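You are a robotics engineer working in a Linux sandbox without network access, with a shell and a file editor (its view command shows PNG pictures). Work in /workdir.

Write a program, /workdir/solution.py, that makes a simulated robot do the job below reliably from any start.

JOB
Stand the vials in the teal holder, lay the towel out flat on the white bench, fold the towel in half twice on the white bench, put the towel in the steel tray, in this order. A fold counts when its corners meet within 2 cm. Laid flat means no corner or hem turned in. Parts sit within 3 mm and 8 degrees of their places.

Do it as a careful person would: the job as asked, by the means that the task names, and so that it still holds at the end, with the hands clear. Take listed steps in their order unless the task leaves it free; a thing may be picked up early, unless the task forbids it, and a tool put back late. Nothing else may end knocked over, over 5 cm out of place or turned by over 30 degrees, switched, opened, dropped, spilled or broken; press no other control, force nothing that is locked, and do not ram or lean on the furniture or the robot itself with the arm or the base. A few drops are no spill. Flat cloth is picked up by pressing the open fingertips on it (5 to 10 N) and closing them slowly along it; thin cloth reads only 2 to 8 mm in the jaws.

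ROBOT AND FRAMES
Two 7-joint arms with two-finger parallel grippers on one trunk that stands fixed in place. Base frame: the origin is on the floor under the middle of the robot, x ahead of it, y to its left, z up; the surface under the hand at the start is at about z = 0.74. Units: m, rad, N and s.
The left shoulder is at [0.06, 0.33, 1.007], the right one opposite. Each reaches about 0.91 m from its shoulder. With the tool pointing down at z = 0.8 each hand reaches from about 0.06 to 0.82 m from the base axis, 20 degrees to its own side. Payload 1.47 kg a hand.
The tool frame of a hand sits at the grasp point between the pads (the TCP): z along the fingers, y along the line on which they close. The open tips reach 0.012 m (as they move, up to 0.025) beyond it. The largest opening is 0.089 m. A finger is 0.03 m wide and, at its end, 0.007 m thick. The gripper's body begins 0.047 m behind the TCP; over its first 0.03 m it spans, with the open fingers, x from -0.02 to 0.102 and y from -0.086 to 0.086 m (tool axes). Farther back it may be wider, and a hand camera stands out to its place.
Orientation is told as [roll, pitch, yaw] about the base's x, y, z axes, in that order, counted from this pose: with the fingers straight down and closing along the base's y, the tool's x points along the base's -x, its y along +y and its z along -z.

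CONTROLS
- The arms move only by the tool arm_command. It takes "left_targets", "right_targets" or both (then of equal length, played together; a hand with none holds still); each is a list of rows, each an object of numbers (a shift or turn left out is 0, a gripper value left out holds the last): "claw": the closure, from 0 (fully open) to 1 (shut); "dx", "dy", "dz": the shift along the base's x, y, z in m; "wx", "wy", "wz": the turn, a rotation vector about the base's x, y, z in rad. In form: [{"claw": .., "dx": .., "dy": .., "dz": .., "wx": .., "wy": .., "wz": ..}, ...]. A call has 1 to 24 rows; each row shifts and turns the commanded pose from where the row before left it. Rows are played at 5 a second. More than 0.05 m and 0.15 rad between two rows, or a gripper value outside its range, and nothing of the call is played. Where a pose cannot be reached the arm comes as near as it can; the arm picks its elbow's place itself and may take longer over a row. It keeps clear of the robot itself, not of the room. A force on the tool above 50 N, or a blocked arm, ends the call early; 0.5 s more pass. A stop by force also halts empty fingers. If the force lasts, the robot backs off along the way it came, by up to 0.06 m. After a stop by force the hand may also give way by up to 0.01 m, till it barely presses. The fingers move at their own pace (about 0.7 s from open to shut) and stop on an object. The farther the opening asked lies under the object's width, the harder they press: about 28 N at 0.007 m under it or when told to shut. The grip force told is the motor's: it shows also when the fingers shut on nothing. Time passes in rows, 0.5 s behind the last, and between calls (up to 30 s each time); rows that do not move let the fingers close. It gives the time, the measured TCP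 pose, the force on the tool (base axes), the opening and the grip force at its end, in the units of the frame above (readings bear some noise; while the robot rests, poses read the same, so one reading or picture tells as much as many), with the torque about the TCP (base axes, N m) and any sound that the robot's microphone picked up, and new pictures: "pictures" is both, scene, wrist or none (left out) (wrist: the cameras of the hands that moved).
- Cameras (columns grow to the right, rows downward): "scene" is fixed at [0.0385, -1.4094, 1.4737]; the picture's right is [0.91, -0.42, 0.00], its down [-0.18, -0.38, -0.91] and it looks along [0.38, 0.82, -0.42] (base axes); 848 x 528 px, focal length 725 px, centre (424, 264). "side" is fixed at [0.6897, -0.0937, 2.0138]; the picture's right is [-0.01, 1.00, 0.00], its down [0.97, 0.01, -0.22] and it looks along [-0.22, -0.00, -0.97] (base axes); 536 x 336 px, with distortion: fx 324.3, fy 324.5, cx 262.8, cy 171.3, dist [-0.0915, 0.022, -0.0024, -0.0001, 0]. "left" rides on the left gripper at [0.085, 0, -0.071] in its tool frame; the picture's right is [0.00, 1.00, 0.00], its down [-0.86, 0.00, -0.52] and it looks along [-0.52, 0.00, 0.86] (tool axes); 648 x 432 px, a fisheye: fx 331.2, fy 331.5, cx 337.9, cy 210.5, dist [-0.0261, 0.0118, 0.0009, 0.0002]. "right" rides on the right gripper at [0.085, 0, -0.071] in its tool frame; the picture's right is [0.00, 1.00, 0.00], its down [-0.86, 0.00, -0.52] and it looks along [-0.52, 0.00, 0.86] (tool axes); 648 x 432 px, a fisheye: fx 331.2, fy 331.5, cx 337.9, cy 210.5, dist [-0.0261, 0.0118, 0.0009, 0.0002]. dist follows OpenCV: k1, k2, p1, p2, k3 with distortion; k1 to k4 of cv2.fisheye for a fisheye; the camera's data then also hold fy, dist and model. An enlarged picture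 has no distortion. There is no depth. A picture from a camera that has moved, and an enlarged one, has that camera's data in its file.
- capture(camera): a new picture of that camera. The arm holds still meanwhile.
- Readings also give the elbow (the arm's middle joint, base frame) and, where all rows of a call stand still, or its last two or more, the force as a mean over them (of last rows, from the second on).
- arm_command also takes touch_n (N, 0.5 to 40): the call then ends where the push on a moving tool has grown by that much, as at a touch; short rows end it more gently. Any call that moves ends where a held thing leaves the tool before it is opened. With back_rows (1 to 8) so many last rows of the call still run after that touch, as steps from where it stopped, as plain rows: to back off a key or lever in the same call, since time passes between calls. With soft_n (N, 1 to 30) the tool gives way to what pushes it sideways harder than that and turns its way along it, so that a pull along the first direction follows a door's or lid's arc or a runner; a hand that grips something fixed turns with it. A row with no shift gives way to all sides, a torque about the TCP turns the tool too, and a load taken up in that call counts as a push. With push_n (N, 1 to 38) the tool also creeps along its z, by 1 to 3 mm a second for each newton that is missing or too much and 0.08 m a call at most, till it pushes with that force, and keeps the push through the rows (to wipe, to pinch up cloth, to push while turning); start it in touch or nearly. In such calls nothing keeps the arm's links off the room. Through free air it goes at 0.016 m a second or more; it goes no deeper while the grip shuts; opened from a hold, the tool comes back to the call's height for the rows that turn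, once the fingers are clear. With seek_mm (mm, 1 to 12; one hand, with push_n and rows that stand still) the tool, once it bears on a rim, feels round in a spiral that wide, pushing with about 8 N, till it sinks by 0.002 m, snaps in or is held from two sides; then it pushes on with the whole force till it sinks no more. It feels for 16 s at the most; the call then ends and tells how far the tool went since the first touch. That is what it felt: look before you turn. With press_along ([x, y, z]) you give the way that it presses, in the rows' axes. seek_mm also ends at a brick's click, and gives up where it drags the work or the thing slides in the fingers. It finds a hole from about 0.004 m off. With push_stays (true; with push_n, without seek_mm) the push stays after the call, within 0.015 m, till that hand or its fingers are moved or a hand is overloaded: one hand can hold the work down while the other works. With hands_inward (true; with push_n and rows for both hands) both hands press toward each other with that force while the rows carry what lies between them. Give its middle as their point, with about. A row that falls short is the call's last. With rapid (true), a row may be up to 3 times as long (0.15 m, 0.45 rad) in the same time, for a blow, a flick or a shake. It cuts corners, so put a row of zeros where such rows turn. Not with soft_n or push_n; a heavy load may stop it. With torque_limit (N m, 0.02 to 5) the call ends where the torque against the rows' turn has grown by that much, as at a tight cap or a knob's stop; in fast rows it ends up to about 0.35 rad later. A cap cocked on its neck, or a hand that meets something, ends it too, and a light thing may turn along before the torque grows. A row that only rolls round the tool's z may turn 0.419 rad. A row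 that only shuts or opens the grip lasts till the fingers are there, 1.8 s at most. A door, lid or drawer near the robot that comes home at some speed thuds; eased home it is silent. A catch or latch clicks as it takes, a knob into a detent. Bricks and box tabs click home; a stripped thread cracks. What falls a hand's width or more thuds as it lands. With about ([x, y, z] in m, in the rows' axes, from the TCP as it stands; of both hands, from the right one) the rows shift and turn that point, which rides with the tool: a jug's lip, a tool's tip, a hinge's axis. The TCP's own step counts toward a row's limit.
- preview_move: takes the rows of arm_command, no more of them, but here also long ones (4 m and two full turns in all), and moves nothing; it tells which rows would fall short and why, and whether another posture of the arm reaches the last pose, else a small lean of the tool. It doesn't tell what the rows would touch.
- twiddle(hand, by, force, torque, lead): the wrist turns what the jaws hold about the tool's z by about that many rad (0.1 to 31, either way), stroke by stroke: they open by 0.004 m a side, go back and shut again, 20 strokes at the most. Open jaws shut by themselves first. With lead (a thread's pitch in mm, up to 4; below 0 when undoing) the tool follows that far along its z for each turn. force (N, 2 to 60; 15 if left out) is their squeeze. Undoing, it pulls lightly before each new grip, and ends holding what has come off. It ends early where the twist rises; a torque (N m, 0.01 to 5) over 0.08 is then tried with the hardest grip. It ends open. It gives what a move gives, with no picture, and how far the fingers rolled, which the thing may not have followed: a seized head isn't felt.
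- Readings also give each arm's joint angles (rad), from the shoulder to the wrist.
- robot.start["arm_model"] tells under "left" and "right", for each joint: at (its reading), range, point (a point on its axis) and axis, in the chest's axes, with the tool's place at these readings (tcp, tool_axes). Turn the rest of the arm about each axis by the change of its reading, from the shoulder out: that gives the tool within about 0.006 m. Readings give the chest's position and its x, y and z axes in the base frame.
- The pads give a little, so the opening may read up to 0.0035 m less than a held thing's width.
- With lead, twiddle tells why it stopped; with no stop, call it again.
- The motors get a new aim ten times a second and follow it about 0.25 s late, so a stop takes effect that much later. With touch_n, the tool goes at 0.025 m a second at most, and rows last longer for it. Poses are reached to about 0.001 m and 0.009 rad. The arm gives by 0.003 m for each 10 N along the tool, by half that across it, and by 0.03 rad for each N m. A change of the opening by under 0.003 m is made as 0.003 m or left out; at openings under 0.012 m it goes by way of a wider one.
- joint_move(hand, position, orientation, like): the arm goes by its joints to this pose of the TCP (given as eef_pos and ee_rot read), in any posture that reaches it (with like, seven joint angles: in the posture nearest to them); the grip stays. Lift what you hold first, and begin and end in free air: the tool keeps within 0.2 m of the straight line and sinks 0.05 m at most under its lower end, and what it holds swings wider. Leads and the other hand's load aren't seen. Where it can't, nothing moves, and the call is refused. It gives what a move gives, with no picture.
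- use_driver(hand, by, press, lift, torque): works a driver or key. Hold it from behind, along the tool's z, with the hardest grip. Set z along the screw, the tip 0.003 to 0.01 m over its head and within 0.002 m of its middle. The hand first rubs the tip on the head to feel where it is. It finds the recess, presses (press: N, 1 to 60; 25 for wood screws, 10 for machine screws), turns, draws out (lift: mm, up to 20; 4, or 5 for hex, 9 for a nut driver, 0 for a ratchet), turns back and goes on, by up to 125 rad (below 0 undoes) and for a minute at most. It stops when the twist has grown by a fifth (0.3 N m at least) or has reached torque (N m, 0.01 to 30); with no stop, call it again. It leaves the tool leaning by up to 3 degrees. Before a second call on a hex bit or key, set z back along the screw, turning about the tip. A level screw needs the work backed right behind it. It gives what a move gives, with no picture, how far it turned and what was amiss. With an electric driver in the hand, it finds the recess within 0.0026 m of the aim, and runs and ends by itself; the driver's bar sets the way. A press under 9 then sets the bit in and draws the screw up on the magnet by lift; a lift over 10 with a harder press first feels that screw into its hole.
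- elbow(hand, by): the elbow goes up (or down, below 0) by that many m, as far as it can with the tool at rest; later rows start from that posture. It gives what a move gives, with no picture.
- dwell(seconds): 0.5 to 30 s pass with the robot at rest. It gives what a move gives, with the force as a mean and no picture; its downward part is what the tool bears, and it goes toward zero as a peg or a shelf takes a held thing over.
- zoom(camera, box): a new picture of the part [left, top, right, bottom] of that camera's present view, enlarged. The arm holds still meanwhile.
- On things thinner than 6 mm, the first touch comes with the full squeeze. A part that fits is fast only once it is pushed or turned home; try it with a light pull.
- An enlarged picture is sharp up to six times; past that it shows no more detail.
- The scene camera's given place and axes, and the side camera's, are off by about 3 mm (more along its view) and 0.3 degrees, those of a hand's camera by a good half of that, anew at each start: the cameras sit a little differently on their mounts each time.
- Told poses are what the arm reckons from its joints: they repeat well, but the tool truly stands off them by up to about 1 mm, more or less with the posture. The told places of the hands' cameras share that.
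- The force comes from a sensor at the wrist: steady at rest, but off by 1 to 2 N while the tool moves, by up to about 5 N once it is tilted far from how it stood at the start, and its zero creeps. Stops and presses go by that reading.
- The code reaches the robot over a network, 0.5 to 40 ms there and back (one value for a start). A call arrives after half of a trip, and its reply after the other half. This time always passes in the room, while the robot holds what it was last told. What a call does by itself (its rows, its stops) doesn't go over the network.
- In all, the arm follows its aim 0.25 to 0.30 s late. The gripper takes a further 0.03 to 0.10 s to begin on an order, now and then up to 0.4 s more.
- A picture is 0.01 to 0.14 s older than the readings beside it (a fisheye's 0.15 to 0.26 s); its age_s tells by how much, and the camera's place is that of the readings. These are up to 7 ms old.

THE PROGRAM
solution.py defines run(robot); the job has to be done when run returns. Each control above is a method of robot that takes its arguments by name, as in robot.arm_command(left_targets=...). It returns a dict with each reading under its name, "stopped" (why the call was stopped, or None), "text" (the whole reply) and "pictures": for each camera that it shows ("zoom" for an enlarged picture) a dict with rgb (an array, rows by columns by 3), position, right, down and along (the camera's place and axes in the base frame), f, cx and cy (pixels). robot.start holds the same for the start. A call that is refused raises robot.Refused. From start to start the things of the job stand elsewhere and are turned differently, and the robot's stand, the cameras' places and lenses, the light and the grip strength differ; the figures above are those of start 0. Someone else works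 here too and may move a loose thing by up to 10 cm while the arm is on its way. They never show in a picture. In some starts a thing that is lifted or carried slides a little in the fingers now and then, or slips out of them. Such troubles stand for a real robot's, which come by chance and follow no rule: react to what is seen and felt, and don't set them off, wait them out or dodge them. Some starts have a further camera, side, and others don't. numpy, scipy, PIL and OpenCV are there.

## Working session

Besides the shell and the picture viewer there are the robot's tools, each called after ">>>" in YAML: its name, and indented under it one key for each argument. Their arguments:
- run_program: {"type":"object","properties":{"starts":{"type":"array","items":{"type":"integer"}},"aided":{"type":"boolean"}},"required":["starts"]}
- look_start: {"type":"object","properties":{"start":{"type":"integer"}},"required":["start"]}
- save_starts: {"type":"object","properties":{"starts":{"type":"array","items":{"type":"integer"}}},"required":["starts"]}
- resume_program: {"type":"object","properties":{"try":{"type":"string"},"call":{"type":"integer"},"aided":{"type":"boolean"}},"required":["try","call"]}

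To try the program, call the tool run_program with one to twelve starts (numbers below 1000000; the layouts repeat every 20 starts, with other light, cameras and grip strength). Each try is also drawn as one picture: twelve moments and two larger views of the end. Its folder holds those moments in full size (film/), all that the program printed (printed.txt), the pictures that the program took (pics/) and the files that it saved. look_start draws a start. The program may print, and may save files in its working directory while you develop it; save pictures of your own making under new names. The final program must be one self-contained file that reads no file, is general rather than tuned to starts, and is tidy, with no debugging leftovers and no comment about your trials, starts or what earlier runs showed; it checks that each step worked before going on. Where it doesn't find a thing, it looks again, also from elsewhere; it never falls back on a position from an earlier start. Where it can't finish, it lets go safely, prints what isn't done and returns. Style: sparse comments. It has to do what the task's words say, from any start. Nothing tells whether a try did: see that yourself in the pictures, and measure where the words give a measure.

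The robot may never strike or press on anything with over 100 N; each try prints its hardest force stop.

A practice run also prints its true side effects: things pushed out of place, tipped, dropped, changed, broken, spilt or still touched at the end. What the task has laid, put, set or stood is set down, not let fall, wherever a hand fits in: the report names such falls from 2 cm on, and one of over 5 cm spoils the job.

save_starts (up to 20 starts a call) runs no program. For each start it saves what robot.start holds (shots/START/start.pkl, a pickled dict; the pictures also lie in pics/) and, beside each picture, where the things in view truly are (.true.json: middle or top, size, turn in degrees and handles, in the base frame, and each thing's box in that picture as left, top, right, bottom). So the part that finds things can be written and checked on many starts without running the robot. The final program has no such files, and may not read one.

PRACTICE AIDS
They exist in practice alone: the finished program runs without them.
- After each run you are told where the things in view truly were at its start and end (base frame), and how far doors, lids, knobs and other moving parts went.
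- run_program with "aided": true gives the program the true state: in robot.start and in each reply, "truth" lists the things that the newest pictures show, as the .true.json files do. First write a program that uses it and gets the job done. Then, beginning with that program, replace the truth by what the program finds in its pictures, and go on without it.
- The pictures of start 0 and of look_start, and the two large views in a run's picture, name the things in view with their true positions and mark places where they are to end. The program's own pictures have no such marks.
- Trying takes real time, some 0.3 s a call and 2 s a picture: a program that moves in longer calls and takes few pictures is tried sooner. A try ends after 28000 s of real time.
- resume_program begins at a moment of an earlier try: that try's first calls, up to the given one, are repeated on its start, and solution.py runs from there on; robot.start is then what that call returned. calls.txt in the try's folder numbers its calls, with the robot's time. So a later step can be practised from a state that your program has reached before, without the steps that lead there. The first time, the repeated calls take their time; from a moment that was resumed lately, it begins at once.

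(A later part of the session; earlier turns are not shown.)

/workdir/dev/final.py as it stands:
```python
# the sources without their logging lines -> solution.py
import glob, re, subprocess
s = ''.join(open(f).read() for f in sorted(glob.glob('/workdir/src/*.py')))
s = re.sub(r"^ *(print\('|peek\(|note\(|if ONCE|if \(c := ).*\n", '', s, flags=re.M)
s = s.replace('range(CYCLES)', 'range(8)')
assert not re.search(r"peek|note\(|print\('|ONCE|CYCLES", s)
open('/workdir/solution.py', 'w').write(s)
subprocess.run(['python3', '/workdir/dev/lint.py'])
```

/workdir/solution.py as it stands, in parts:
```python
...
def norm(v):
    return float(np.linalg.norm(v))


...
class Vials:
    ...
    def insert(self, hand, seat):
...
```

```bash
cd /workdir && sed -n 400,800p src/f_towel.py
```

```text
        if near is None:
            near = self.cloth.box.centre if self.cloth else np.array([0.5, 0.0])
        for shift in (0.0, 0.0, 0.25, -0.25):
            middle = np.array([max(near[0], 0.36), np.clip(near[1] + shift, -0.3, 0.3)])
            self.arms.park({hand: self.viewpoint(hand, middle + 0.15 * SIDE[hand] * LEFTWARD) for hand in HANDS})
            views = [self.arms.look(hand) for hand in HANDS]
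            self.bench.note_holder(views)
            self.bench.clutter = find_clutter(self.bench.views + views)
            self.cloth = find_towel(views, z)
            if (c := self.cloth): print('cloth share %.3f whole %d ragged %.3f' % (c.share, c.whole, c.ragged), 'sides', c.sides.round(3), 'missing', c.missing.round(3), 'quad', c.quad.round(3).tolist())
            note(self)
            if self.cloth and self.cloth.whole:
                return
            if self.cloth:
                near = self.cloth.box.centre
        if not self.cloth:
            raise Failed("the towel is nowhere to be seen")

    def free_spot(self):
        return self.bench.free_spot(TOWEL / 2 + 0.04, [0.5, 0.0])

    def free_corners(self):
        """The outline's corners that fingers can get down to."""
        return [c for c in self.cloth.corners() if all(abs(box.gap(c.p - 0.02 * c.out)) > 0.03 for box in self.bench.furniture())]

    def spread(self):
        """A heap is hung by its ends and laid as a triangle; the triangle, hung by a hem, falls open."""
        vain = relaid = 0
        for _ in range(CYCLES):
            share, corners = self.cloth.share, self.choose_corners()
            if corners and vain < 4:
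                vain += 2 if self.is_hem(*corners.values()) and not self.lies_open() else 1
                self.hang_and_lay(corners)
            else:
                vain = 0
                self.shake_out()
            if self.cloth.share > min(share + 0.15, 0.8) and self.lies_open():
                vain = 0
            relaid = relaid + 1 if share > 0.85 else 0
            if self.lies_flat(relaid):
                return True
        return False

    def lies_open(self):
        return self.cloth.share > 0.6

    def lies_flat(self, relaid):
        """Each laying leaves a low wave along the hem that was held, and the outline a little smaller."""
        cloth = self.cloth
        return (cloth.misfit(TOWEL, TOWEL) < 0.025 and cloth.flaw < (0.012 if relaid else 0.006)
                and cloth.share > max(0.95 - 0.012 * relaid, 0.92))

    def is_hem(self, a, b):
        v = Box(a.p, unit(b.p - a.p), None).local(self.cloth.outline)[:, 1]
        straight = min(v.max(), -v.min()) < 0.11 * norm(a.p - b.p)
        return straight and 0.7 < norm(a.p - b.p) / TOWEL < 1.05 and (self.lies_open() or not self.heaped)

    def is_shunned(self, corner):
        return nearest(self.shunned, corner.p, 0.05) is not None

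    def choose_corners(self):
        """Two points of the outline that are likely to be corners of the towel, best the ends of one hem."""
        def merit(pair):
            a, b = pair.values()
            blunt = sum(max(0.0, c.angle - 1.7) for c in (a, b))
            shunned = sum(map(self.is_shunned, (a, b)))
            far = sum(max(0.0, norm(c.p - shoulder(hand)[:2]) - 0.71) for hand, c in pair.items())
            slant, abreast = unit(a.p - b.p)
            return (self.is_hem(a, b) * (1.6 + 0.6 * slant) + 6 * min(norm(a.p - b.p), 0.34) + abreast
                    - 2 * blunt - (1.0 if self.lies_open() else 0.3) * shunned - 15 * far)

        print('corners', [(c.p.round(3).tolist(), round(c.angle, 2)) for c in self.cloth.corners()])
        pairs = [by_hand(pair, lambda c: c.p[1]) for pair in itertools.combinations(self.free_corners(), 2)
                 if norm(pair[0].p - pair[1].p) > 0.2]
        return max(pairs, key=merit, default=None)

    def hang_and_lay(self, corners):
        """Hangs the towel between the hands and trails it out on the bench."""
        spot, ends, hem = self.free_spot(), {hand: c.p for hand, c in corners.items()}, self.is_hem(*corners.values())
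        print('spot', spot, 'pair', ends, hem); print('NOTE', 'hem' if hem else 'diag')
        inward = self.cloth.outline.mean(0) - ends["left"]
        if hem:
            grips = line_grips(ends, -inward, HEM)
            for hand, corner in corners.items():
                if not 1.2 < corner.angle < 2.05:
                    grips[hand] = corner_grip(corner, TIP)
        else:
            # a pinch at the very tip curls it, which only suits the corner that is taken again
            grips = {"left": corner_grip(corners["left"], TIP), "right": corner_grip(corners["right"], TUFT)}
        self.shunned = list(ends.values())
        if not self.fingers.take(grips):
            return self.look()
        way = AHEAD * np.sign(inward @ across(ends["left"] - ends["right"])) if hem else AHEAD
        self.heaped = False
        self.held_hem = (self.held_hem + way) / 2 if self.cloth.share > 0.85 else way
        if self.trail_out(spot, way, hem):
            self.fingers.let_go(HANDS, 0.045)
        self.shunned = [self.arms.tips(hand)[:2] for hand in HANDS]
        self.put_down()
        self.look(spot)

    def trail_out(self, spot, way, hem):
        """A hem hangs slack and is straightened only when it is down; drawn taut in the air, it keeps a crease."""
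        fingers, hold = self.fingers, Hold(self.arms, LEFTWARD)
        span, top, high = (TOWEL - 0.044 if hem else 0.39), BENCH_Z + TOWEL + 0.005, spot - 0.05 * AHEAD
        if hem:
            hold.apart = min(hold.apart, span)
        up = [hold.poses(hold.middle, BENCH_Z + 0.06, 0.0), hold.poses((hold.middle + spot) / 2, BENCH_Z + 0.24, 0.5),
              hold.poses(high, top)]
        if not (fingers.carry(up, 0.035) and fingers.draw_taut(hold, high, top, span)):
            return False
        start = spot - (TOWEL / 2 + 0.03) * way
        end = spot + (TOWEL / 2 - 0.02) * way if hold.apart < TOWEL else self.room_for(spot + 0.13 * way, hold.apart)
        landing = ((0.8, 0.06), (1.0, 0.024), (1.0, 0.012)) if hem else ((0.8, 0.05), (0.93, 0.018), (1.0, 0.006))
        knots = (0.0, top - BENCH_Z), (0.4, 0.2), *landing
        down = [hold.poses(start + t * (end - start), BENCH_Z + height) for t, height in knots]
        return fingers.carry(down, 0.03) and (not hem or fingers.draw_taut(hold, end, BENCH_Z + 0.012, TOWEL - 0.028))

    def room_for(self, middle, apart):
        """Shifts a place for both hands sideways till each has room."""
        room = self.bench.clearance()
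        shifts = np.linspace(-0.1, 0.1, 21)[:, None] * LEFTWARD
        gaps = np.minimum(*(on_plan(room, middle + shifts + s * apart / 2 * LEFTWARD) for s in (1, -1)))
        return middle + shifts[np.argmax(np.minimum(gaps, 0.08) - 0.1 * abs(shifts[:, 1]))]

    def shake_out(self):
        """Lifts the towel by one tuft, so that it falls open and shows other corners."""
        def cost(choice):
            hand, corner = choice
            reach = norm(corner.p - shoulder(hand)[:2])
            return abs(corner.angle - np.pi / 2) + 3 * abs(reach - 0.58) + self.is_shunned(corner)

        print('NOTE shake')
        choices = [(hand_for([c.p]), c) for c in self.free_corners()]
        if not choices:
            raise Failed("the towel offers no hold")
        hand, corner = min(choices, key=cost)
        self.shunned = [corner.p]
        self.bench.stand_aside(OTHER[hand])
        if self.fingers.take({hand: corner_grip(corner, TUFT)}):
            self.trail_alone(hand)
        self.look()

    def put_down(self):
        """Sets down what a hand still holds."""
        arms, hands = self.arms, self.fingers.holding()
        if any(arms.tips(hand)[2] > BENCH_Z + 0.065 for hand in hands):
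            self.trail_alone(hands[-1])
        elif hands:
            arms.sync(hands)
            arms.go({hand: arms.aim[hand]._replace(p=self.fingers.floor(hand) + 0.012 * UP) for hand in hands}, touch_n=5.0)
            self.fingers.let_go(hands, 0.03)

    def trail_alone(self, hand):
        """Hangs the towel from one hand and trails it across the free spot."""
        arms, spot = self.arms, self.free_spot()
        arms.go({OTHER[hand]: arms.shifted(OTHER[hand], width=0.04)})
        self.bench.stand_aside(OTHER[hand])
        way, first = unit([1.0, SIDE[hand]]), arms.tips(hand)
        knots = ((-0.05, 0.52), (-0.2, 0.48), (0.16, 0.06), (0.21, 0.012))
        points = [at(first + 0.3 * (at(spot, 0) - first), BENCH_Z + 0.4)]
        for point in points + [at(spot + shift * way, BENCH_Z + height) for shift, height in knots]:
            arms.go({hand: tips_at(point, within_wrist(hand, point, arms.aim[hand].yaw), lean_to_reach(hand, point))}, 0.035)
        self.cloth, self.shunned, self.heaped = None, [arms.tips(hand)[:2]], True
        self.fingers.let_go([hand], 0.045)

    def pinch_up(self, size, grips, axis=LEFTWARD):
        """Takes the towel by these grips while it is a rectangle of about that size."""
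        for _ in range(4):
            if self.cloth.misfit(*size) > 0.035:
                break
            if self.fingers.take(grips(), axis):
                return True
            self.look()
        return False

    def strip_place(self):
        """Where the towel, folded once, leaves room for the hands, and a heading that the left wrist can point along."""
        room = np.minimum(*(on_plan(self.bench.clearance(), PLAN + s * TOWEL / 4 * AHEAD) for s in (1, -1))) - TOWEL / 4
        elbow_room = self.bench.tray.gap(PLAN - [TOWEL / 2 - 0.03, TOWEL / 4])
        score = 4 * np.minimum(room, 0.025) + 2 * np.minimum(elbow_room, 0.11) - np.linalg.norm(PLAN - [0.49, 0.01], axis=2)
        middle = PLAN.reshape(-1, 2)[score.argmax()]
        return middle, along(np.clip(azimuth("left", middle + [-TOWEL / 2, TOWEL / 4]) + 0.65, 0.0, 0.5))

    def fold_once(self):
        """Lifts the towel by its middle line, so that the halves hang together, and trails it out lengthwise.
        The hem that was held keeps a curl and would tuck under if it led; turned this way, it trails."""
        def middle(a, b):
            a, b = self.cloth.end(a, unit(a - b)), self.cloth.end(b, unit(b - a))
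            return (a + b) / 2 + (TOWEL + 0.003 - norm(a - b)) / 2 * self.held_hem

        def grips():
            return line_grips({hand: middle(*self.cloth.edge(SIDE[hand] * LEFTWARD)) for hand in HANDS}, AHEAD, RIDGE)

        arms, fingers = self.arms, self.fingers
        spot, way = self.strip_place()
        print('strip place', spot, way)
        if not self.pinch_up((TOWEL, TOWEL), grips, way):
            return False
        hold, top, left = Hold(arms, way), BENCH_Z + HANGING + 0.03, across(way)
        up = [hold.poses(hold.middle + t * (spot - hold.middle), top, t) for t in np.linspace(0, 1, 7)]
        if (fingers.carry(up, 0.02) and fingers.draw_taut(hold, spot, top, TOWEL - 2 * RIDGE.inset)
                and fingers.carry(hold.trailing(spot + TOWEL / 4 * left, -left), 0.015)):
            arms.go({"right": arms.shifted("right", width=0.014)})
            fingers.let_go(["left"], 0.018)
            arms.park({"left": self.viewpoint("left", spot + 0.1 * LEFTWARD)})
            self.strip = find_strip(arms.look("left"), spot, way)
            note(self)
            if self.strip:
                return True
            fingers.let_go(["right"], 0.018)
        self.put_down()
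        self.look(spot)
        return False

    def fold_again(self):
        """Turns the near end over onto the far one; tries anew while the first fold is unspoilt."""
        strip = self.strip
        for _ in range(3):
            way = unit(strip.far - strip.near)
            if self.fingers.take_strip(strip.near, way):
                self.fingers.turn_over(strip)
            self.put_down()
            self.look(strip.far - TOWEL / 4 * (way + across(way)))
            peek(self, 'lying')
            if not (strip := find_strip(self.cloth.views[0], self.cloth.box.centre, way)):
                break
        return self.cloth.misfit(TOWEL / 2, TOWEL / 2) < FOLD_SLACK

    def pick_up_pack(self):
        """Ends with the middle of the last crease in the right hand."""
        def grips(pinch=LAST_CREASE):
            return line_grips(by_hand(self.cloth.edge(-AHEAD)), -AHEAD, pinch)

        arms, fingers = self.arms, self.fingers
        pinches = itertools.chain([LAST_CREASE], itertools.repeat(SHARP_CREASE))
        for _ in range(3):
            if not self.pinch_up((TOWEL / 2, TOWEL / 2), lambda: {"right": grips(next(pinches))["right"]}):
                break
            corner, way = grips()["left"].point, -grips()["left"].out
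            if fingers.take_pack(corner, way) and fingers.hand_over():
                return True
            if fingers.holding():
                back = {hand: at(((corner - arms.tips(hand)[:2]) @ way + 0.01) * way, 0.012) for hand in fingers.holding()}
                arms.go({hand: arms.aim[hand]._replace(p=fingers.floor(hand) + by) for hand, by in back.items()}, step=0.01)
            fingers.let_go(HANDS, 0.03)
            self.look()
        return False

    def sight_rim(self, distance):
        """Where the hand is to cross the tray's left rim, and the way out of the tray there; looks whether it has moved."""
        arms, bench = self.arms, self.bench
        arms.park({"left": self.viewpoint("left", bench.holder.centre + distance * LEFTWARD)._replace(width=FULL_OPEN)})
        view = arms.look("left")
        holder = find_holder(view)
        print('holder seen', holder and holder[:2], bench.holder[:2])
        if holder and norm(holder.centre - bench.holder.centre) > 0.02:
            bench.note_holder([view])
        out = across(along(wrap(heading(bench.tray.axis), np.pi / 2)))
        return bench.tray.centre + TRAY_HALF * out - 0.016 * across(out), out

    def stow(self):
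        """Tows the towel along the bench and over the tray's rim; if it hung free, its sides would flute and pleat."""
        def held(xy, z, way, tilt=0.3):
            lean = lean_to_reach("right", at(xy, z), tilt * way + 0.1 * across(way))
            return {"right": tips_at(at(xy, z), yaw_for("right", xy, -across(way)), lean)}

        arms, bench, fingers = self.arms, self.bench, self.fingers
        if not self.pick_up_pack():
            return False
        (rim, out), (inside, clear) = self.sight_rim(0.55), OVER_THE_RIM[0]
        path = tow_path(arms.tips("right")[:2], -across(along(arms.aim["right"].yaw)), rim - inside * out, out)
        if fingers.carry([held(xy, TRAY_RIM_Z + clear * min(1.0, 0.2 * (i + 1)), way, 0.12 + 0.02 * i)
                          for i, (xy, way) in enumerate(path)], 0.015):
            peek(self, 'hang')
            rim, out = self.sight_rim(0.36)
            if fingers.carry([held(rim - inside * out, TRAY_RIM_Z + height, out) for inside, height in OVER_THE_RIM], 0.012):
                fingers.let_go(["right"], 0.03)
        self.put_down()
        self.look(bench.tray.centre, TRAY_FLOOR_Z + 0.004)
        peek(self, 'lying')
        return self.cloth.misfit(TOWEL / 2, TOWEL / 2) < FOLD_SLACK and bench.tray.gap(self.cloth.quad).max() < 0
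```

```bash
cd /workdir && python3 - <<'E'
import sys; sys.path.insert(0,'dev')
p='src/f_towel.py'; s=open(p).read()
a="cloth.flaw < (0.012 if relaid else 0.006)"; assert a in s
s=s.replace(a,"cloth.flaw < (0.01 if relaid else 0.006)")
a="max(0.95 - 0.012 * relaid, 0.92))"; assert a in s
s=s.replace(a,"max(0.95 - 0.012 * relaid, 0.925))")
a="norm(holder.centre - bench.holder.centre) > 0.02:"; assert a in s
s=s.replace(a,"norm(holder.centre - bench.holder.centre) > 0.055 * distance:")
open(p,'w').write(s)
E
python3 dev/final.py && python3 -m py_compile solution.py && wc -l solution.py && grep -n "print\|open(" solution.py; cat src/c_find.py; rm -rf old/src112; cp -r src old/src112; cp solution.py old/solution112.py
```

```text
1547 solution.py
1241:            if attempt and not self.lies_open():
1290:                vain += 2 if self.is_hem(*corners.values()) and not self.lies_open() else 1
1295:            if self.cloth.share > min(share + 0.15, 0.8) and self.lies_open():
1302:    def lies_open(self):
1314:        return straight and 0.7 < norm(a.p - b.p) / TOWEL < 1.05 and (self.lies_open() or not self.heaped)
1328:                    - 2 * blunt - (1.0 if self.lies_open() else 0.3) * shunned - 15 * far)
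1543:        print(f"Stopped: {trouble}. Not done: {', '.join(work.to_do)}.")


def box_round(points):
    centre, size, angle = cv2.minAreaRect(np.float32(points))
    axis, half = along(np.radians(angle)), np.array(size) / 2
    return Box(np.array(centre), axis, half) if half[0] > half[1] else Box(np.array(centre), across(axis), half[::-1])


def nearest(points, target, within=np.inf):
    best = min(points, key=lambda p: norm(p - target), default=None)
    return best if best is not None and norm(best - target) < within else None


def steepest(views, xy):
    return min(views, key=lambda view: norm(view.origin[:2] - xy) / (view.origin[2] - BENCH_Z))


def find_caps(view, top_z=CAP_TOP_Z):
    """The axes of the vials, if they are upright. A cap's far edge belongs to its top, its near edge to its side."""
    caps = []
    for outline in view.outlines(view.purple, top_z):
        away = unit(outline.mean(0) - view.origin[:2])
        u, v = outline @ away, outline @ across(away)
        radius = np.ptp(v) / 2
        if 0.6 * CAP_RADIUS < radius < 1.8 * CAP_RADIUS and np.ptp(u) > 1.2 * CAP_RADIUS:
            caps.append((u.max() - radius) * away + (v.min() + radius) * across(away))
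    return caps


def find_fallen(views, near):
    """A cap that two views show at the bench's height, and the way from it to the vial's foot."""
    def tint(way):
        body = grid(cap + 0.035 * way, way, (0.018, 0.005), 0.001)
        return sum(view.sample(np.minimum(view.violet, 0.08), body, LYING_Z).mean() for view in views)

    cells = grid(near, AHEAD, (0.09, 0.09), 0.001)
    core = cells[shrunk(np.minimum(*(view.sample(view.purple, cells, LYING_Z) for view in views)) > 0.5, 3)]
    if len(core) < 25:
        return None
    cap = np.median(core, 0)
    return cap, max(map(along, np.arange(0.0, 2 * np.pi, 0.04)), key=tint)


def find_holder(view):
    for outline in view.outlines(view.teal, HOLDER_TOP_Z):
        cells = grid(box_round(outline).centre, along(0.0), (0.1, 0.1), 0.001)
        solid = np.minimum(view.sample(view.teal, cells, HOLDER_TOP_Z), view.sample(view.teal, cells, BENCH_Z + 0.008)) > 0.5
        if solid.sum() > 2000:
            box = box_round(cells[solid])
            if (abs(box.half - HOLDER_HALF) < 0.009).all():
                return box._replace(half=HOLDER_HALF)
    return None


def find_holes(view, near, half=0.09, cell=0.0005):
    """The holder's empty holes: rings that are darker inside than outside all the way round."""
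    cells = grid(near, along(0.0), (half, half), cell)
    shade = np.log(view.sample(view.level, cells, HOLDER_TOP_Z) + 0.03)
    teal = view.sample(view.teal, cells, HOLDER_TOP_Z)
    offsets = grid(np.zeros(2), along(0.0), (0.012, 0.012), cell)
    radius = np.linalg.norm(offsets, axis=2)

    def ring(image, inner, outer):
        kernel = np.float32((radius >= inner) & (radius < outer))
        return cv2.filter2D(image, -1, kernel / kernel.sum())

    shade = np.maximum(shade, ring(shade, 0.008, 0.011) - 0.3)
    score = ring(shade, HOLE_RADIUS, HOLE_RADIUS + 0.002) - ring(shade, HOLE_RADIUS - 0.002, HOLE_RADIUS)
    score[(ring(teal, 0.008, 0.011) < 0.85) | (ring(teal, 0.0, HOLE_RADIUS) < 0.3)] = 0
    peaks = (score > 0.1) & (score == cv2.dilate(score, np.ones((41, 41), np.uint8)))
    return list(cells[peaks])


def find_tray(view, holder, known):
    """The tray hangs on one of the holder's long sides: the one where three rims show."""
    def rims(tray):
        contrast = []
        for out in (tray.axis, across(tray.axis), -across(tray.axis)):
            strip = grid(tray.centre + TRAY_HALF * out, out, (0.02, 0.09), 0.001)
            contrast.append(np.median(np.ptp(view.sample(view.level, strip, TRAY_RIM_Z - 0.01), axis=0)))
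        floor = grid(tray.centre, tray.axis, (0.09, 0.09), 0.01)
        return np.minimum(contrast, 0.2).sum() * view.sample(view.grey, floor, TRAY_FLOOR_Z).mean()

    sides = across(holder.axis), -across(holder.axis)
    trays = [Box(holder.centre + HOLDER_TO_TRAY * side, side, np.full(2, TRAY_HALF)) for side in sides]
    return max(trays, key=(lambda tray: tray.axis @ known.axis) if known else rims)


CELL = 0.002
PLAN = grid(np.array([0.56, 0.0]), along(0.0), (0.44, 0.72), CELL)
Corner = namedtuple("Corner", "p out angle")
Strip = namedtuple("Strip", "near far spare")


def on_plan(image, xy):
    index = np.clip(np.rint((xy - PLAN[0, 0]) / CELL).astype(int), 0, np.array(image.shape) - 1)
    return image[index[..., 0], index[..., 1]]


def mosaic(views, masks, z):
    """Masks of several views on one plan of the bench, and which part of the plan was seen."""
    total = weight = 0.0
    for view, mask in zip(views, masks):
        cast = view.sample(np.dstack([mask & view.clear, view.clear]), PLAN, z)
        nearness = (((PLAN - view.origin[:2]) ** 2).sum(2) + 0.05) ** -3
        total, weight = total + nearness * cast[..., 0], weight + nearness * cast[..., 1]
    return total > 0.5 * weight, weight > 0


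class Cloth:
    """The towel's outline from above, anticlockwise."""

    def __init__(self, views, outline, whole):
        self.views, self.outline, self.whole = views, outline, whole
        self.box = box_round(outline)
        self.share = area(outline) / TOWEL ** 2
        self.quad = self.fit_quad()
        self.sides = np.linalg.norm(np.roll(self.quad, -1, 0) - self.quad, axis=1)
        self.missing = np.array([np.linalg.norm(outline - p, axis=1).min() for p in self.quad])
        self.flaw = max(self.ragged, self.missing.max() - 0.004)

    def fit_quad(self):
        """The corners in which lines through the four edges meet."""
        corners, lines = self.box.corners(), []
        self.ragged = 0.0
        for a, b in zip(corners, np.roll(corners, -1, 0)):
            u, v = Box(a, unit(b - a), None).local(self.outline).T
            edge = (abs(u / norm(b - a) - 0.5) < 0.38) & (v < 0.5 * self.box.half.min())
            slope, offset = np.polyfit(u[edge], v[edge], 1) if edge.sum() > 9 else (0.0, 0.0)
            self.ragged = max(self.ragged, np.max(abs(v - slope * u - offset)[edge], initial=0.0))
            normal = across(unit(b - a)) - np.clip(slope, -0.4, 0.4) * unit(b - a)
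            lines.append(np.r_[normal, normal @ a + offset])
        pairs = np.stack([np.roll(lines, 1, 0), lines], 1)
        return np.linalg.solve(pairs[..., :2], pairs[..., 2:])[..., 0]

    def misfit(self, length, width):
        """How far the outline is from a rectangle of that size."""
        sides = min(abs(self.sides - size * 2).max() for size in ([length, width], [width, length]))
        return max(sides, self.flaw)

    def edge(self, out):
        """The two ends of the edge that faces that way."""
        i = np.argmax((self.quad + np.roll(self.quad, -1, 0)) @ out)
        return self.quad[i], self.quad[(i + 1) % 4]

    def end(self, corner, out):
        """A corner of the quad, moved along one of its edges to where the views, on average, show the cloth to end."""
        inward = across(out) * np.sign(across(out) @ (self.box.centre - corner))
        shifts = [find_edge(view, corner + 0.03 * inward, out, 0.015) for view in self.views]
        return corner + np.mean([shift for shift in shifts if shift is not None] or 0.0) * out

    def corners(self):
        """The outline's sharp outer points."""
        before, after = (np.roll(self.outline, k, 0) - self.outline for k in (13, -13))
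        angles = (np.arctan2(before[:, 1], before[:, 0]) - np.arctan2(after[:, 1], after[:, 0])) % (2 * np.pi)
        found = []
        for i in np.argsort(angles):
            if angles[i] > 2.6:
                break
            if all(norm(self.outline[i] - c.p) > 0.035 for c in found):
                body = self.outline[np.linalg.norm(self.outline - self.outline[i], axis=1) < 0.045]
                found.append(Corner(self.outline[i], unit(self.outline[i] - body.mean(0)), angles[i]))
        return found


def find_towel(views, z=CLOTH_Z):
    green, seen = mosaic(views, [view.green for view in views], z)
    green = cv2.medianBlur(np.uint8(shrunk(grown(green, 1), 1)), 3)
    contour = max(cv2.findContours(green, cv2.RETR_EXTERNAL, cv2.CHAIN_APPROX_NONE)[0], key=cv2.contourArea, default=None)
    if contour is None or cv2.contourArea(contour) * CELL ** 2 < 0.06 * TOWEL ** 2:
        return None
    outline = PLAN[contour[:, 0, 1], contour[:, 0, 0]]
    if cv2.contourArea(np.float32(outline), True) < 0:
        outline = outline[::-1]
    tangents = np.roll(outline, -2, 0) - np.roll(outline, 2, 0)
    outline = outline + tangents[:, ::-1] * [0.15, -0.15]
    return Cloth(views, outline, on_plan(shrunk(seen, 3), outline).mean() > 0.98)


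def find_clutter(views):
    """Where the plan shows anything but bare bench top or towel: things, edges, the seam to the next bench."""
    def marked(view):
        level = np.uint8(np.clip(view.level * 170, 0, 255))
        marks = ~view.grey | (view.level < 0.4) | (level < 0.85 * cv2.medianBlur(level, 15))
        return grown(marks, 1) & ~grown(shrunk(view.green, 2) | ~view.clear, 16)

    clutter, seen = mosaic(views, [marked(view) for view in views], BENCH_Z)
    return clutter | ~seen


def find_edge(view, middle, out, half_length, reach=0.035):
    """How far beyond a point the towel ends along a direction; None if its edge does not show there."""
    strip = grid(middle, out, (reach, half_length), 0.0005)
    green, clear = np.moveaxis(view.sample(np.dstack([view.green, view.clear]), strip, CLOTH_Z), 2, 0)
    balance = np.cumsum((2 * green - 1) * clear, axis=0)
    shows = (balance.max(0) > 10) & (balance.max(0) - balance[-1] > 4)
    return np.median(balance.argmax(0)[shows] + 1) * 0.0005 - reach if shows.mean() > 0.5 else None


def find_corner(view, corner, out, outer, close=0.03):
    """A corner seen from close by, where the edges facing out and outer meet; the second is measured that close to it."""
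    for way, back, span in ((out, outer, 0.03), (outer, out, close)):
        shift = find_edge(view, corner - span * back, way, span / 2)
        if shift is None:
            return None
        corner = corner + shift * way
    return corner


def find_strip(view, middle, way):
    """The towel folded once, with its crease on the right; the crease's near end may be hidden."""
    left = across(way)
    near, far, crease = corners = [find_corner(view, middle + TOWEL / 2 * u + TOWEL / 4 * v, u, v)
                                   for u, v in ((-way, left), (way, left), (way, -left))]
    print('strip', corners)
    if any(corner is None for corner in corners):
        return None
    spare = norm(far - crease) - TOWEL / 2
    return Strip(near, far, max(spare - 0.002, 0.0)) if max(abs(norm(far - near) - TOWEL), abs(spare)) < FOLD_SLACK else None


def find_middle(view, middle, outer):
    """The middle of a full-length edge seen from close by; None if the edge has moved along itself."""
    ends = [find_edge(view, middle - 0.02 * outer + TOWEL / 2 * way, way, 0.012) for way in (across(outer), -across(outer))]
    depth = find_edge(view, middle, outer, 0.03)
    print('middle', ends, depth)
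    ends = [end for end in ends if end is not None]
    if depth is None or not ends or not -0.02 < max(ends) < 0.013:
        return None
    return middle + depth * outer


def find_tip(view, tip, out):
    cells = grid(tip, out, (0.03, 0.02), 0.001)
    points = cells[shrunk(view.sample(view.green, cells, CLOTH_Z + 0.003) > 0.5, 1)]
    if len(points) < 60:
        return None
    depth = (points - tip) @ out
    end = points[depth > depth.max() - 0.015].mean(0)
    return end + (depth.max() + 0.002 - (end - tip) @ out) * out if depth.max() < 0.025 else None
```

>>> run_program:
  starts: [744,748,749,750,753,754,755,756,757,758,759,746]

```text
start 744: the program ran to its end; ended at 311 s after 169 calls; force stops 0; side effects: none; picture: runs/112_start744/film.png
truly, at the start (base frame, m): spore vial middle [0.361, 0.24, 0.774], turned -90.0 degrees; spore vial middle [0.361, 0.195, 0.774], turned -90.0 degrees; spore vial middle [0.361, 0.15, 0.774], turned -90.0 degrees; towel middle [0.573, 0.19, 0.761], its own corners [[0.573, 0.168, 0.741], [0.523, 0.067, 0.75], [0.646, 0.221, 0.741], [0.596, 0.336, 0.741]], 24% lying open; white bench top [0.643, -0.105, 0.74], turned -90.0 degrees; tray top [0.527, -0.415, 0.744], turned -90.0 degrees; steel tray middle [0.509, -0.415, 0.76], turned -90.0 degrees
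truly, at the end (base frame, m): spore vial middle [0.384, -0.371, 0.774], turned -78.0 degrees; spore vial middle [0.384, -0.416, 0.774], turned -88.0 degrees; spore vial middle [0.383, -0.461, 0.774], turned -77.0 degrees; towel middle [0.527, -0.414, 0.747], its own corners [[0.437, -0.33, 0.754], [0.437, -0.335, 0.756], [0.441, -0.334, 0.745], [0.441, -0.33, 0.747]], 26% lying open; white bench top [0.643, -0.105, 0.74], turned -90.0 degrees; tray top [0.527, -0.415, 0.744], turned -90.0 degrees; steel tray middle [0.509, -0.415, 0.76], turned -90.0 degrees

start 748: the program ran to its end; ended at 343 s after 189 calls; force stops 0; side effects: none; picture: runs/112_start748/film.png
truly, at the start (base frame, m): spore vial middle [0.261, 0.24, 0.774], turned -90.0 degrees; spore vial middle [0.261, 0.195, 0.774], turned -90.0 degrees; spore vial middle [0.261, 0.15, 0.774], turned -90.0 degrees; towel middle [0.473, 0.19, 0.761], its own corners [[0.473, 0.168, 0.741], [0.423, 0.067, 0.75], [0.546, 0.221, 0.741], [0.496, 0.336, 0.741]], 24% lying open; white bench top [0.543, -0.105, 0.74], turned -90.0 degrees; tray top [0.427, -0.415, 0.744], turned -90.0 degrees; steel tray middle [0.409, -0.415, 0.76], turned -90.0 degrees
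truly, at the end (base frame, m): spore vial middle [0.283, -0.373, 0.774], turned -88.0 degrees; spore vial middle [0.284, -0.419, 0.774], turned -89.0 degrees; spore vial middle [0.284, -0.464, 0.774], turned -89.0 degrees; towel middle [0.43, -0.406, 0.747], its own corners [[0.344, -0.322, 0.75], [0.342, -0.327, 0.753], [0.343, -0.325, 0.745], [0.343, -0.322, 0.747]], 26% lying open; white bench top [0.543, -0.105, 0.74], turned -90.0 degrees; tray top [0.427, -0.417, 0.744], turned -89.0 degrees; steel tray middle [0.409, -0.417, 0.76], turned -89.0 degrees

start 749: the program ran to its end; ended at 312 s after 166 calls; force stops 0; side effects: none; picture: runs/112_start749/film.png
truly, at the start (base frame, m): spore vial middle [0.261, 0.24, 0.774], turned -90.0 degrees; spore vial middle [0.261, 0.195, 0.774], turned -90.0 degrees; spore vial middle [0.261, 0.15, 0.774], turned -90.0 degrees; towel middle [0.473, 0.19, 0.761], its own corners [[0.473, 0.168, 0.741], [0.423, 0.067, 0.75], [0.546, 0.221, 0.741], [0.496, 0.336, 0.741]], 24% lying open; white bench top [0.543, -0.105, 0.74], turned -90.0 degrees; tray top [0.427, -0.415, 0.744], turned -90.0 degrees; steel tray middle [0.409, -0.415, 0.76], turned -90.0 degrees
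truly, at the end (base frame, m): spore vial middle [0.283, -0.37, 0.774], turned -91.0 degrees; spore vial middle [0.283, -0.415, 0.774], turned -90.0 degrees; spore vial middle [0.283, -0.461, 0.774], turned -90.0 degrees; towel middle [0.428, -0.416, 0.747], its own corners [[0.345, -0.324, 0.751], [0.342, -0.332, 0.753], [0.348, -0.331, 0.745], [0.349, -0.327, 0.746]], 27% lying open; white bench top [0.543, -0.105, 0.74], turned -90.0 degrees; tray top [0.427, -0.415, 0.744], turned -90.0 degrees; steel tray middle [0.409, -0.415, 0.76], turned -90.0 degrees

start 750: the program ran to its end; ended at 327 s after 173 calls; force stops 0; side effects: none; picture: runs/112_start750/film.png
truly, at the start (base frame, m): spore vial middle [0.261, 0.34, 0.774], turned -90.0 degrees; spore vial middle [0.261, 0.295, 0.774], turned -90.0 degrees; spore vial middle [0.261, 0.25, 0.774], turned -90.0 degrees; towel middle [0.473, 0.29, 0.761], its own corners [[0.473, 0.268, 0.741], [0.423, 0.167, 0.75], [0.546, 0.321, 0.741], [0.496, 0.436, 0.741]], 24% lying open; white bench top [0.543, -0.005, 0.74], turned -90.0 degrees; tray top [0.427, -0.315, 0.744], turned -90.0 degrees; measuring flask middle [0.809, 0.395, 0.845], turned -80.0 degrees; measuring cylinder middle [0.809, 0.615, 0.865], turned -100.0 degrees
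truly, at the end (base frame, m): spore vial middle [0.284, -0.272, 0.774], turned -89.0 degrees; spore vial middle [0.284, -0.317, 0.774], turned -100.0 degrees; spore vial middle [0.284, -0.363, 0.774], turned -89.0 degrees; towel middle [0.425, -0.317, 0.747], its own corners [[0.337, -0.233, 0.751], [0.335, -0.24, 0.753], [0.334, -0.242, 0.745], [0.334, -0.237, 0.746]], 26% lying open; white bench top [0.543, -0.005, 0.74], turned -90.0 degrees; tray top [0.427, -0.316, 0.744], turned -90.0 degrees; steel tray middle [0.409, -0.317, 0.76], turned -90.0 degrees

start 753: the program ran to its end; ended at 317 s after 172 calls; force stops 0; side effects: none; picture: runs/112_start753/film.png
truly, at the start (base frame, m): spore vial middle [0.261, 0.24, 0.774], turned -90.0 degrees; spore vial middle [0.261, 0.195, 0.774], turned -90.0 degrees; spore vial middle [0.261, 0.15, 0.774], turned -90.0 degrees; towel middle [0.473, 0.19, 0.761], its own corners [[0.473, 0.168, 0.741], [0.423, 0.067, 0.75], [0.546, 0.221, 0.741], [0.496, 0.336, 0.741]], 24% lying open; white bench top [0.543, -0.105, 0.74], turned -90.0 degrees; tray top [0.427, -0.415, 0.744], turned -90.0 degrees; steel tray middle [0.409, -0.415, 0.76], turned -90.0 degrees; measuring flask middle [0.809, 0.295, 0.845], turned -80.0 degrees
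truly, at the end (base frame, m): spore vial middle [0.278, -0.372, 0.774], turned -90.0 degrees; spore vial middle [0.278, -0.417, 0.774], turned -89.0 degrees; spore vial middle [0.279, -0.462, 0.774], turned -89.0 degrees; towel middle [0.42, -0.419, 0.747], its own corners [[0.329, -0.336, 0.752], [0.327, -0.343, 0.753], [0.332, -0.341, 0.745], [0.331, -0.336, 0.747]], 26% lying open; white bench top [0.543, -0.105, 0.74], turned -90.0 degrees; tray top [0.422, -0.416, 0.744], turned -89.0 degrees; steel tray middle [0.404, -0.416, 0.76], turned -89.0 degrees

start 754: the program ran to its end; ended at 307 s after 171 calls; force stops 0; side effects: none; picture: runs/112_start754/film.png
truly, at the start (base frame, m): spore vial middle [0.261, 0.34, 0.774], turned -90.0 degrees; spore vial middle [0.261, 0.295, 0.774], turned -90.0 degrees; spore vial middle [0.261, 0.25, 0.774], turned -90.0 degrees; towel middle [0.473, 0.29, 0.761], its own corners [[0.473, 0.268, 0.741], [0.423, 0.167, 0.75], [0.546, 0.321, 0.741], [0.496, 0.436, 0.741]], 24% lying open; white bench top [0.543, -0.005, 0.74], turned -90.0 degrees; tray top [0.427, -0.315, 0.744], turned -90.0 degrees; steel tray middle [0.409, -0.315, 0.76], turned -90.0 degrees; measuring flask middle [0.809, 0.395, 0.845], turned -80.0 degrees
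truly, at the end (base frame, m): spore vial middle [0.28, -0.27, 0.774], turned -94.0 degrees; spore vial middle [0.28, -0.315, 0.774], turned -89.0 degrees; spore vial middle [0.28, -0.36, 0.774], turned -91.0 degrees; towel middle [0.419, -0.321, 0.747], its own corners [[0.332, -0.235, 0.752], [0.332, -0.239, 0.754], [0.334, -0.242, 0.745], [0.334, -0.235, 0.747]], 25% lying open; white bench top [0.543, -0.005, 0.74], turned -90.0 degrees; tray top [0.423, -0.315, 0.744], turned -90.0 degrees; steel tray middle [0.405, -0.315, 0.76], turned -90.0 degrees

start 755: the program ran to its end; ended at 440 s after 230 calls; force stops 0; side effects: none; picture: runs/112_start755/film.png
truly, at the start (base frame, m): spore vial middle [0.411, 0.29, 0.774], turned -90.0 degrees; spore vial middle [0.411, 0.245, 0.774], turned -90.0 degrees; spore vial middle [0.411, 0.2, 0.774], turned -90.0 degrees; towel middle [0.623, 0.24, 0.761], its own corners [[0.623, 0.218, 0.741], [0.573, 0.117, 0.75], [0.696, 0.271, 0.741], [0.646, 0.386, 0.741]], 24% lying open; white bench top [0.693, -0.055, 0.74], turned -90.0 degrees; tray top [0.577, -0.365, 0.744], turned -90.0 degrees; steel tray middle [0.559, -0.365, 0.76], turned -90.0 degrees
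truly, at the end (base frame, m): spore vial middle [0.434, -0.321, 0.774], turned -56.0 degrees; spore vial middle [0.434, -0.366, 0.774], turned -90.0 degrees; spore vial middle [0.434, -0.411, 0.774], turned -90.0 degrees; towel middle [0.572, -0.365, 0.747], its own corners [[0.483, -0.279, 0.748], [0.478, -0.286, 0.754], [0.488, -0.285, 0.745], [0.487, -0.28, 0.747]], 27% lying open; white bench top [0.693, -0.055, 0.74], turned -90.0 degrees; tray top [0.577, -0.365, 0.744], turned -90.0 degrees; steel tray middle [0.559, -0.365, 0.76], turned -90.0 degrees

start 756: the program ran to its end; ended at 729 s after 388 calls; force stops 0; side effects: none; picture: runs/112_start756/film.png
truly, at the start (base frame, m): spore vial middle [0.261, 0.24, 0.774], turned -90.0 degrees; spore vial middle [0.261, 0.195, 0.774], turned -90.0 degrees; spore vial middle [0.261, 0.15, 0.774], turned -90.0 degrees; towel middle [0.473, 0.19, 0.761], its own corners [[0.473, 0.168, 0.741], [0.423, 0.067, 0.75], [0.546, 0.221, 0.741], [0.496, 0.336, 0.741]], 24% lying open; white bench top [0.543, -0.105, 0.74], turned -90.0 degrees; tray top [0.427, -0.415, 0.744], turned -90.0 degrees; steel tray middle [0.409, -0.415, 0.76], turned -90.0 degrees
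truly, at the end (base frame, m): spore vial middle [0.282, -0.372, 0.774], turned -91.0 degrees; spore vial middle [0.282, -0.417, 0.774], turned -102.0 degrees; spore vial middle [0.283, -0.462, 0.774], turned -101.0 degrees; towel middle [0.424, -0.417, 0.748], its own corners [[0.337, -0.332, 0.751], [0.335, -0.338, 0.754], [0.341, -0.335, 0.745], [0.341, -0.332, 0.746]], 27% lying open; white bench top [0.543, -0.105, 0.74], turned -90.0 degrees; tray top [0.426, -0.416, 0.744], turned -90.0 degrees; steel tray middle [0.408, -0.416, 0.76], turned -90.0 degrees

start 757: the program ran to its end; ended at 335 s after 181 calls; force stops 0; side effects: none; picture: runs/112_start757/film.png
truly, at the start (base frame, m): spore vial middle [0.261, 0.34, 0.774], turned -90.0 degrees; spore vial middle [0.261, 0.295, 0.774], turned -90.0 degrees; spore vial middle [0.261, 0.25, 0.774], turned -90.0 degrees; towel middle [0.473, 0.29, 0.761], its own corners [[0.473, 0.268, 0.741], [0.423, 0.167, 0.75], [0.546, 0.321, 0.741], [0.496, 0.436, 0.741]], 24% lying open; white bench top [0.543, -0.005, 0.74], turned -90.0 degrees; tray top [0.427, -0.315, 0.744], turned -90.0 degrees; funnel lid middle [0.274, 0.725, 0.752], turned -90.0 degrees; measuring flask middle [0.809, 0.395, 0.845], turned -80.0 degrees; guard filter middle [0.399, 0.795, 0.765], turned -90.0 degrees; steel tray middle [0.409, -0.315, 0.76], turned -90.0 degrees; measuring cylinder middle [0.809, 0.615, 0.865], turned -100.0 degrees
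truly, at the end (base frame, m): spore vial middle [0.284, -0.271, 0.774], turned -91.0 degrees; spore vial middle [0.284, -0.315, 0.774], turned -91.0 degrees; spore vial middle [0.284, -0.36, 0.774], turned -91.0 degrees; towel middle [0.426, -0.31, 0.747], its own corners [[0.333, -0.228, 0.748], [0.332, -0.233, 0.753], [0.341, -0.232, 0.745], [0.342, -0.228, 0.747]], 27% lying open; white bench top [0.543, -0.005, 0.74], turned -90.0 degrees; tray top [0.427, -0.315, 0.744], turned -90.0 degrees; steel tray middle [0.409, -0.315, 0.76], turned -90.0 degrees

start 758: the program ran to its end; ended at 350 s after 188 calls; force stops 0; side effects: none; picture: runs/112_start758/film.png
truly, at the start (base frame, m): spore vial middle [0.261, 0.34, 0.774], turned -90.0 degrees; spore vial middle [0.261, 0.295, 0.774], turned -90.0 degrees; spore vial middle [0.261, 0.25, 0.774], turned -90.0 degrees; towel middle [0.473, 0.29, 0.761], its own corners [[0.473, 0.268, 0.741], [0.423, 0.167, 0.75], [0.546, 0.321, 0.741], [0.496, 0.436, 0.741]], 24% lying open; white bench top [0.543, -0.005, 0.74], turned -90.0 degrees; tray top [0.427, -0.315, 0.744], turned -90.0 degrees; steel tray middle [0.409, -0.315, 0.76], turned -90.0 degrees
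truly, at the end (base frame, m): spore vial middle [0.283, -0.27, 0.774], turned -107.0 degrees; spore vial middle [0.284, -0.315, 0.774], turned -91.0 degrees; spore vial middle [0.284, -0.36, 0.774], turned -80.0 degrees; towel middle [0.428, -0.314, 0.747], its own corners [[0.336, -0.23, 0.75], [0.337, -0.236, 0.751], [0.343, -0.234, 0.745], [0.343, -0.231, 0.747]], 27% lying open; white bench top [0.543, -0.005, 0.74], turned -90.0 degrees; tray top [0.427, -0.315, 0.744], turned -90.0 degrees; steel tray middle [0.409, -0.315, 0.76], turned -90.0 degrees

start 759: the program ran to its end; ended at 331 s after 170 calls; force stops 0; side effects: none; picture: runs/112_start759/film.png
truly, at the start (base frame, m): spore vial middle [0.311, 0.39, 0.774], turned -90.0 degrees; spore vial middle [0.311, 0.345, 0.774], turned -90.0 degrees; spore vial middle [0.311, 0.3, 0.774], turned -90.0 degrees; towel middle [0.523, 0.34, 0.761], its own corners [[0.523, 0.318, 0.741], [0.473, 0.217, 0.75], [0.596, 0.371, 0.741], [0.546, 0.486, 0.741]], 24% lying open; white bench top [0.593, 0.045, 0.74], turned -90.0 degrees; tray top [0.477, -0.265, 0.744], turned -90.0 degrees; steel tray middle [0.459, -0.265, 0.76], turned -90.0 degrees
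truly, at the end (base frame, m): spore vial middle [0.334, -0.22, 0.774], turned -91.0 degrees; spore vial middle [0.333, -0.265, 0.774], turned -90.0 degrees; spore vial middle [0.333, -0.31, 0.774], turned -91.0 degrees; towel middle [0.476, -0.268, 0.747], its own corners [[0.388, -0.187, 0.752], [0.384, -0.191, 0.754], [0.388, -0.19, 0.745], [0.388, -0.185, 0.747]], 26% lying open; white bench top [0.593, 0.045, 0.74], turned -90.0 degrees; tray top [0.477, -0.265, 0.744], turned -90.0 degrees; steel tray middle [0.459, -0.265, 0.76], turned -90.0 degrees

start 746: the program ran to its end; ended at 412 s after 225 calls; force stops 0; side effects: none; picture: runs/112_start746/film.png
truly, at the start (base frame, m): spore vial middle [0.311, 0.24, 0.774], turned -90.0 degrees; spore vial middle [0.311, 0.195, 0.774], turned -90.0 degrees; spore vial middle [0.311, 0.15, 0.774], turned -90.0 degrees; towel middle [0.523, 0.19, 0.761], its own corners [[0.523, 0.168, 0.741], [0.473, 0.067, 0.75], [0.596, 0.221, 0.741], [0.546, 0.336, 0.741]], 24% lying open; white bench top [0.593, -0.105, 0.74], turned -90.0 degrees; tray top [0.477, -0.415, 0.744], turned -90.0 degrees; steel tray middle [0.459, -0.415, 0.76], turned -90.0 degrees
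truly, at the end (base frame, m): spore vial middle [0.33, -0.372, 0.774], turned -89.0 degrees; spore vial middle [0.331, -0.417, 0.774], turned -90.0 degrees; spore vial middle [0.331, -0.462, 0.774], turned -90.0 degrees; towel middle [0.479, -0.414, 0.747], its own corners [[0.393, -0.328, 0.747], [0.39, -0.335, 0.753], [0.392, -0.334, 0.745], [0.392, -0.331, 0.746]], 26% lying open; white bench top [0.593, -0.105, 0.74], turned -90.0 degrees; tray top [0.474, -0.416, 0.744], turned -89.0 degrees; steel tray middle [0.456, -0.416, 0.76], turned -89.0 degrees
```

```bash
cd /workdir && cat runs/112*/printed.txt | head; cat dev/ustory.py; PACK=1 COLS=10 python3 dev/ustory.py runs/112*
```

```text
# ustory.py run-dirs : plan views and outline figures of unaided runs
__name__ = 'x'; exec(open('/workdir/dev/story.py').read())
import json
def lu(f):
    p = json.load(open(f[:-4] + '.json')); p['rgb'] = cv2.imread(f)[:, :, ::-1]; v = View(p); v.rgb = p['rgb']; v.truth = None; return v
def ulooks(d):
    out = []
    for f in sorted(glob.glob(d + '/pics/*_left.png'))[1:]:
        n = int(os.path.basename(f)[:3]); g = '%s/pics/%03d_right.png' % (d, n + 1)
        if os.path.exists(g):
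            j = json.load(open(f[:-4] + '.json'))
            if j['position'][2] > 1.1 and abs(j['right'][0]) > .95: out.append((n, f, g))
    return out
if sys.argv[0].endswith('ustory.py'):
    cols = int(os.environ.get('COLS', 8)); ims = []; names = []
    for d in sys.argv[1:]:
        for n, f, g in ulooks(d)[1:][:int(os.environ.get('MAX', 99))]:
            vs = [lu(f), lu(g)]; c = find_towel(vs)
            if c: print(d[-3:], n + 1, 'sh%.3f' % c.share, (c.sides * 1e3).round().astype(int), 'r%d m%d' % (c.ragged * 1e3, c.missing.max() * 1e3), end=' | ')
            ims.append(plan_image(vs, c.box.centre if c else (0.5, 0), (0.24, 0.28), 0.56 / (1920 // cols))); names.append(d.split('start')[-1] + ':%d' % (n + 1))
        print()
        while len(ims) % cols and not os.environ.get('PACK'): ims.append(np.zeros((9, 90, 3), np.uint8)); names.append('')
    sheet('/workdir/view/s.png', ims, cols, 1920 // cols, names)
744 84 sh0.506 [262 317 148 266] r17 m37 | 744 110 sh0.961 [355 350 350 349] r3 m5 | 744 160 sh0.254 [179 183 183 179] r1 m5 | 744 201 sh0.256 [184 184 178 179] r1 m4 | 
746 85 sh0.428 [121 313  30 337] r50 m46 | 746 111 sh0.871 [356 311 322 359] r16 m21 | 746 133 sh0.817 [362 308 308 330] r14 m16 | 746 156 sh0.949 [351 350 345 353] r3 m9 | 746 177 sh0.960 [354 344 353 353] r1 m7 | 746 225 sh0.247 [176 177 180 178] r2 m6 | 746 265 sh0.252 [181 176 180 183] r2 m4 | 
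748 88 sh0.413 [183 309  45 308] r17 m46 | 748 114 sh0.947 [349 348 349 352] r5 m22 | 748 136 sh0.963 [357 345 355 352] r4 m7 | 748 185 sh0.251 [181 180 178 181] r2 m5 | 748 225 sh0.251 [180 177 179 181] r1 m4 | 
749 82 sh0.519 [293 320 177 260] r18 m42 | 749 109 sh0.960 [353 353 349 351] r5 m8 | 749 159 sh0.252 [173 179 185 183] r2 m5 | 749 199 sh0.259 [178 182 187 183] r2 m7 | 
750 91 sh0.533 [300 316 204 250] r18 m46 | 750 117 sh0.964 [355 353 354 345] r2 m7 | 750 166 sh0.252 [181 180 178 180] r1 m4 | 750 206 sh0.245 [180 179 179 171] r1 m5 | 
753 89 sh0.437 [203 317  74 297] r15 m49 | 753 115 sh0.972 [348 354 356 357] r3 m9 | 753 164 sh0.260 [181 180 188 184] r3 m6 | 753 205 sh0.258 [184 178 181 183] r2 m5 | 
754 86 sh0.448 [293 258 250 193] r15 m38 | 754 113 sh0.963 [352 352 351 353] r3 m9 | 754 164 sh0.251 [185 175 180 179] r2 m6 | 754 204 sh0.243 [184 178 178 167] r2 m6 | 
755 158 sh0.451 [195 272  45 262] r54 m16 | 755 183 sh0.956 [355 350 348 349] r3 m6 | 755 230 sh0.243 [174 178 185 171] r2 m4 | 755 269 sh0.257 [186 185 176 180] r1 m8 | 
756 85 sh0.439 [146 308  14 319] r57 m30 | 756 110 sh0.847 [325 355 352 296] r20 m11 | 756 132 sh0.959 [349 352 351 353] r4 m8 | 756 151 sh0.856 [349 313 352 317] r6 m10 | 756 172 sh0.951 [352 349 352 348] r5 m11 | 756 221 sh0.298 [222 194 183 192] r33 m29 | 756 249 sh0.329 [340 114 290 176] r20 m26 | 756 270 sh0.740 [376 223 334 346] r32 m28 | 756 290 sh0.669 [390  64 372 224] r65 m27 | 756 312 sh0.904 [350 337 349 329] r2 m6 | 756 333 sh0.936 [353 341 350 345] r2 m14 | 756 355 sh0.931 [349 336 353 348] r4 m11 | 756 400 sh0.244 [179 172 177 179] r2 m3 | 756 438 sh0.256 [187 181 178 179] r2 m6 | 
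757 101 sh0.523 [249 324 114 298] r21 m44 | 757 127 sh0.965 [356 348 351 356] r3 m7 | 757 176 sh0.257 [177 180 187 184] r2 m8 | 757 217 sh0.251 [194 177 176 172] r3 m7 | 
758 108 sh0.536 [294 316 175 265] r19 m36 | 758 134 sh0.966 [355 356 351 349] r3 m8 | 758 183 sh0.255 [178 179 185 184] r2 m5 | 758 224 sh0.250 [189 179 179 171] r2 m5 | 
759 87 sh0.428 [275 252 246 171] r12 m35 | 759 115 sh0.958 [353 348 354 348] r2 m5 | 759 165 sh0.254 [178 179 186 181] r2 m8 | 759 204 sh0.245 [185 179 177 169] r2 m6 | 
```

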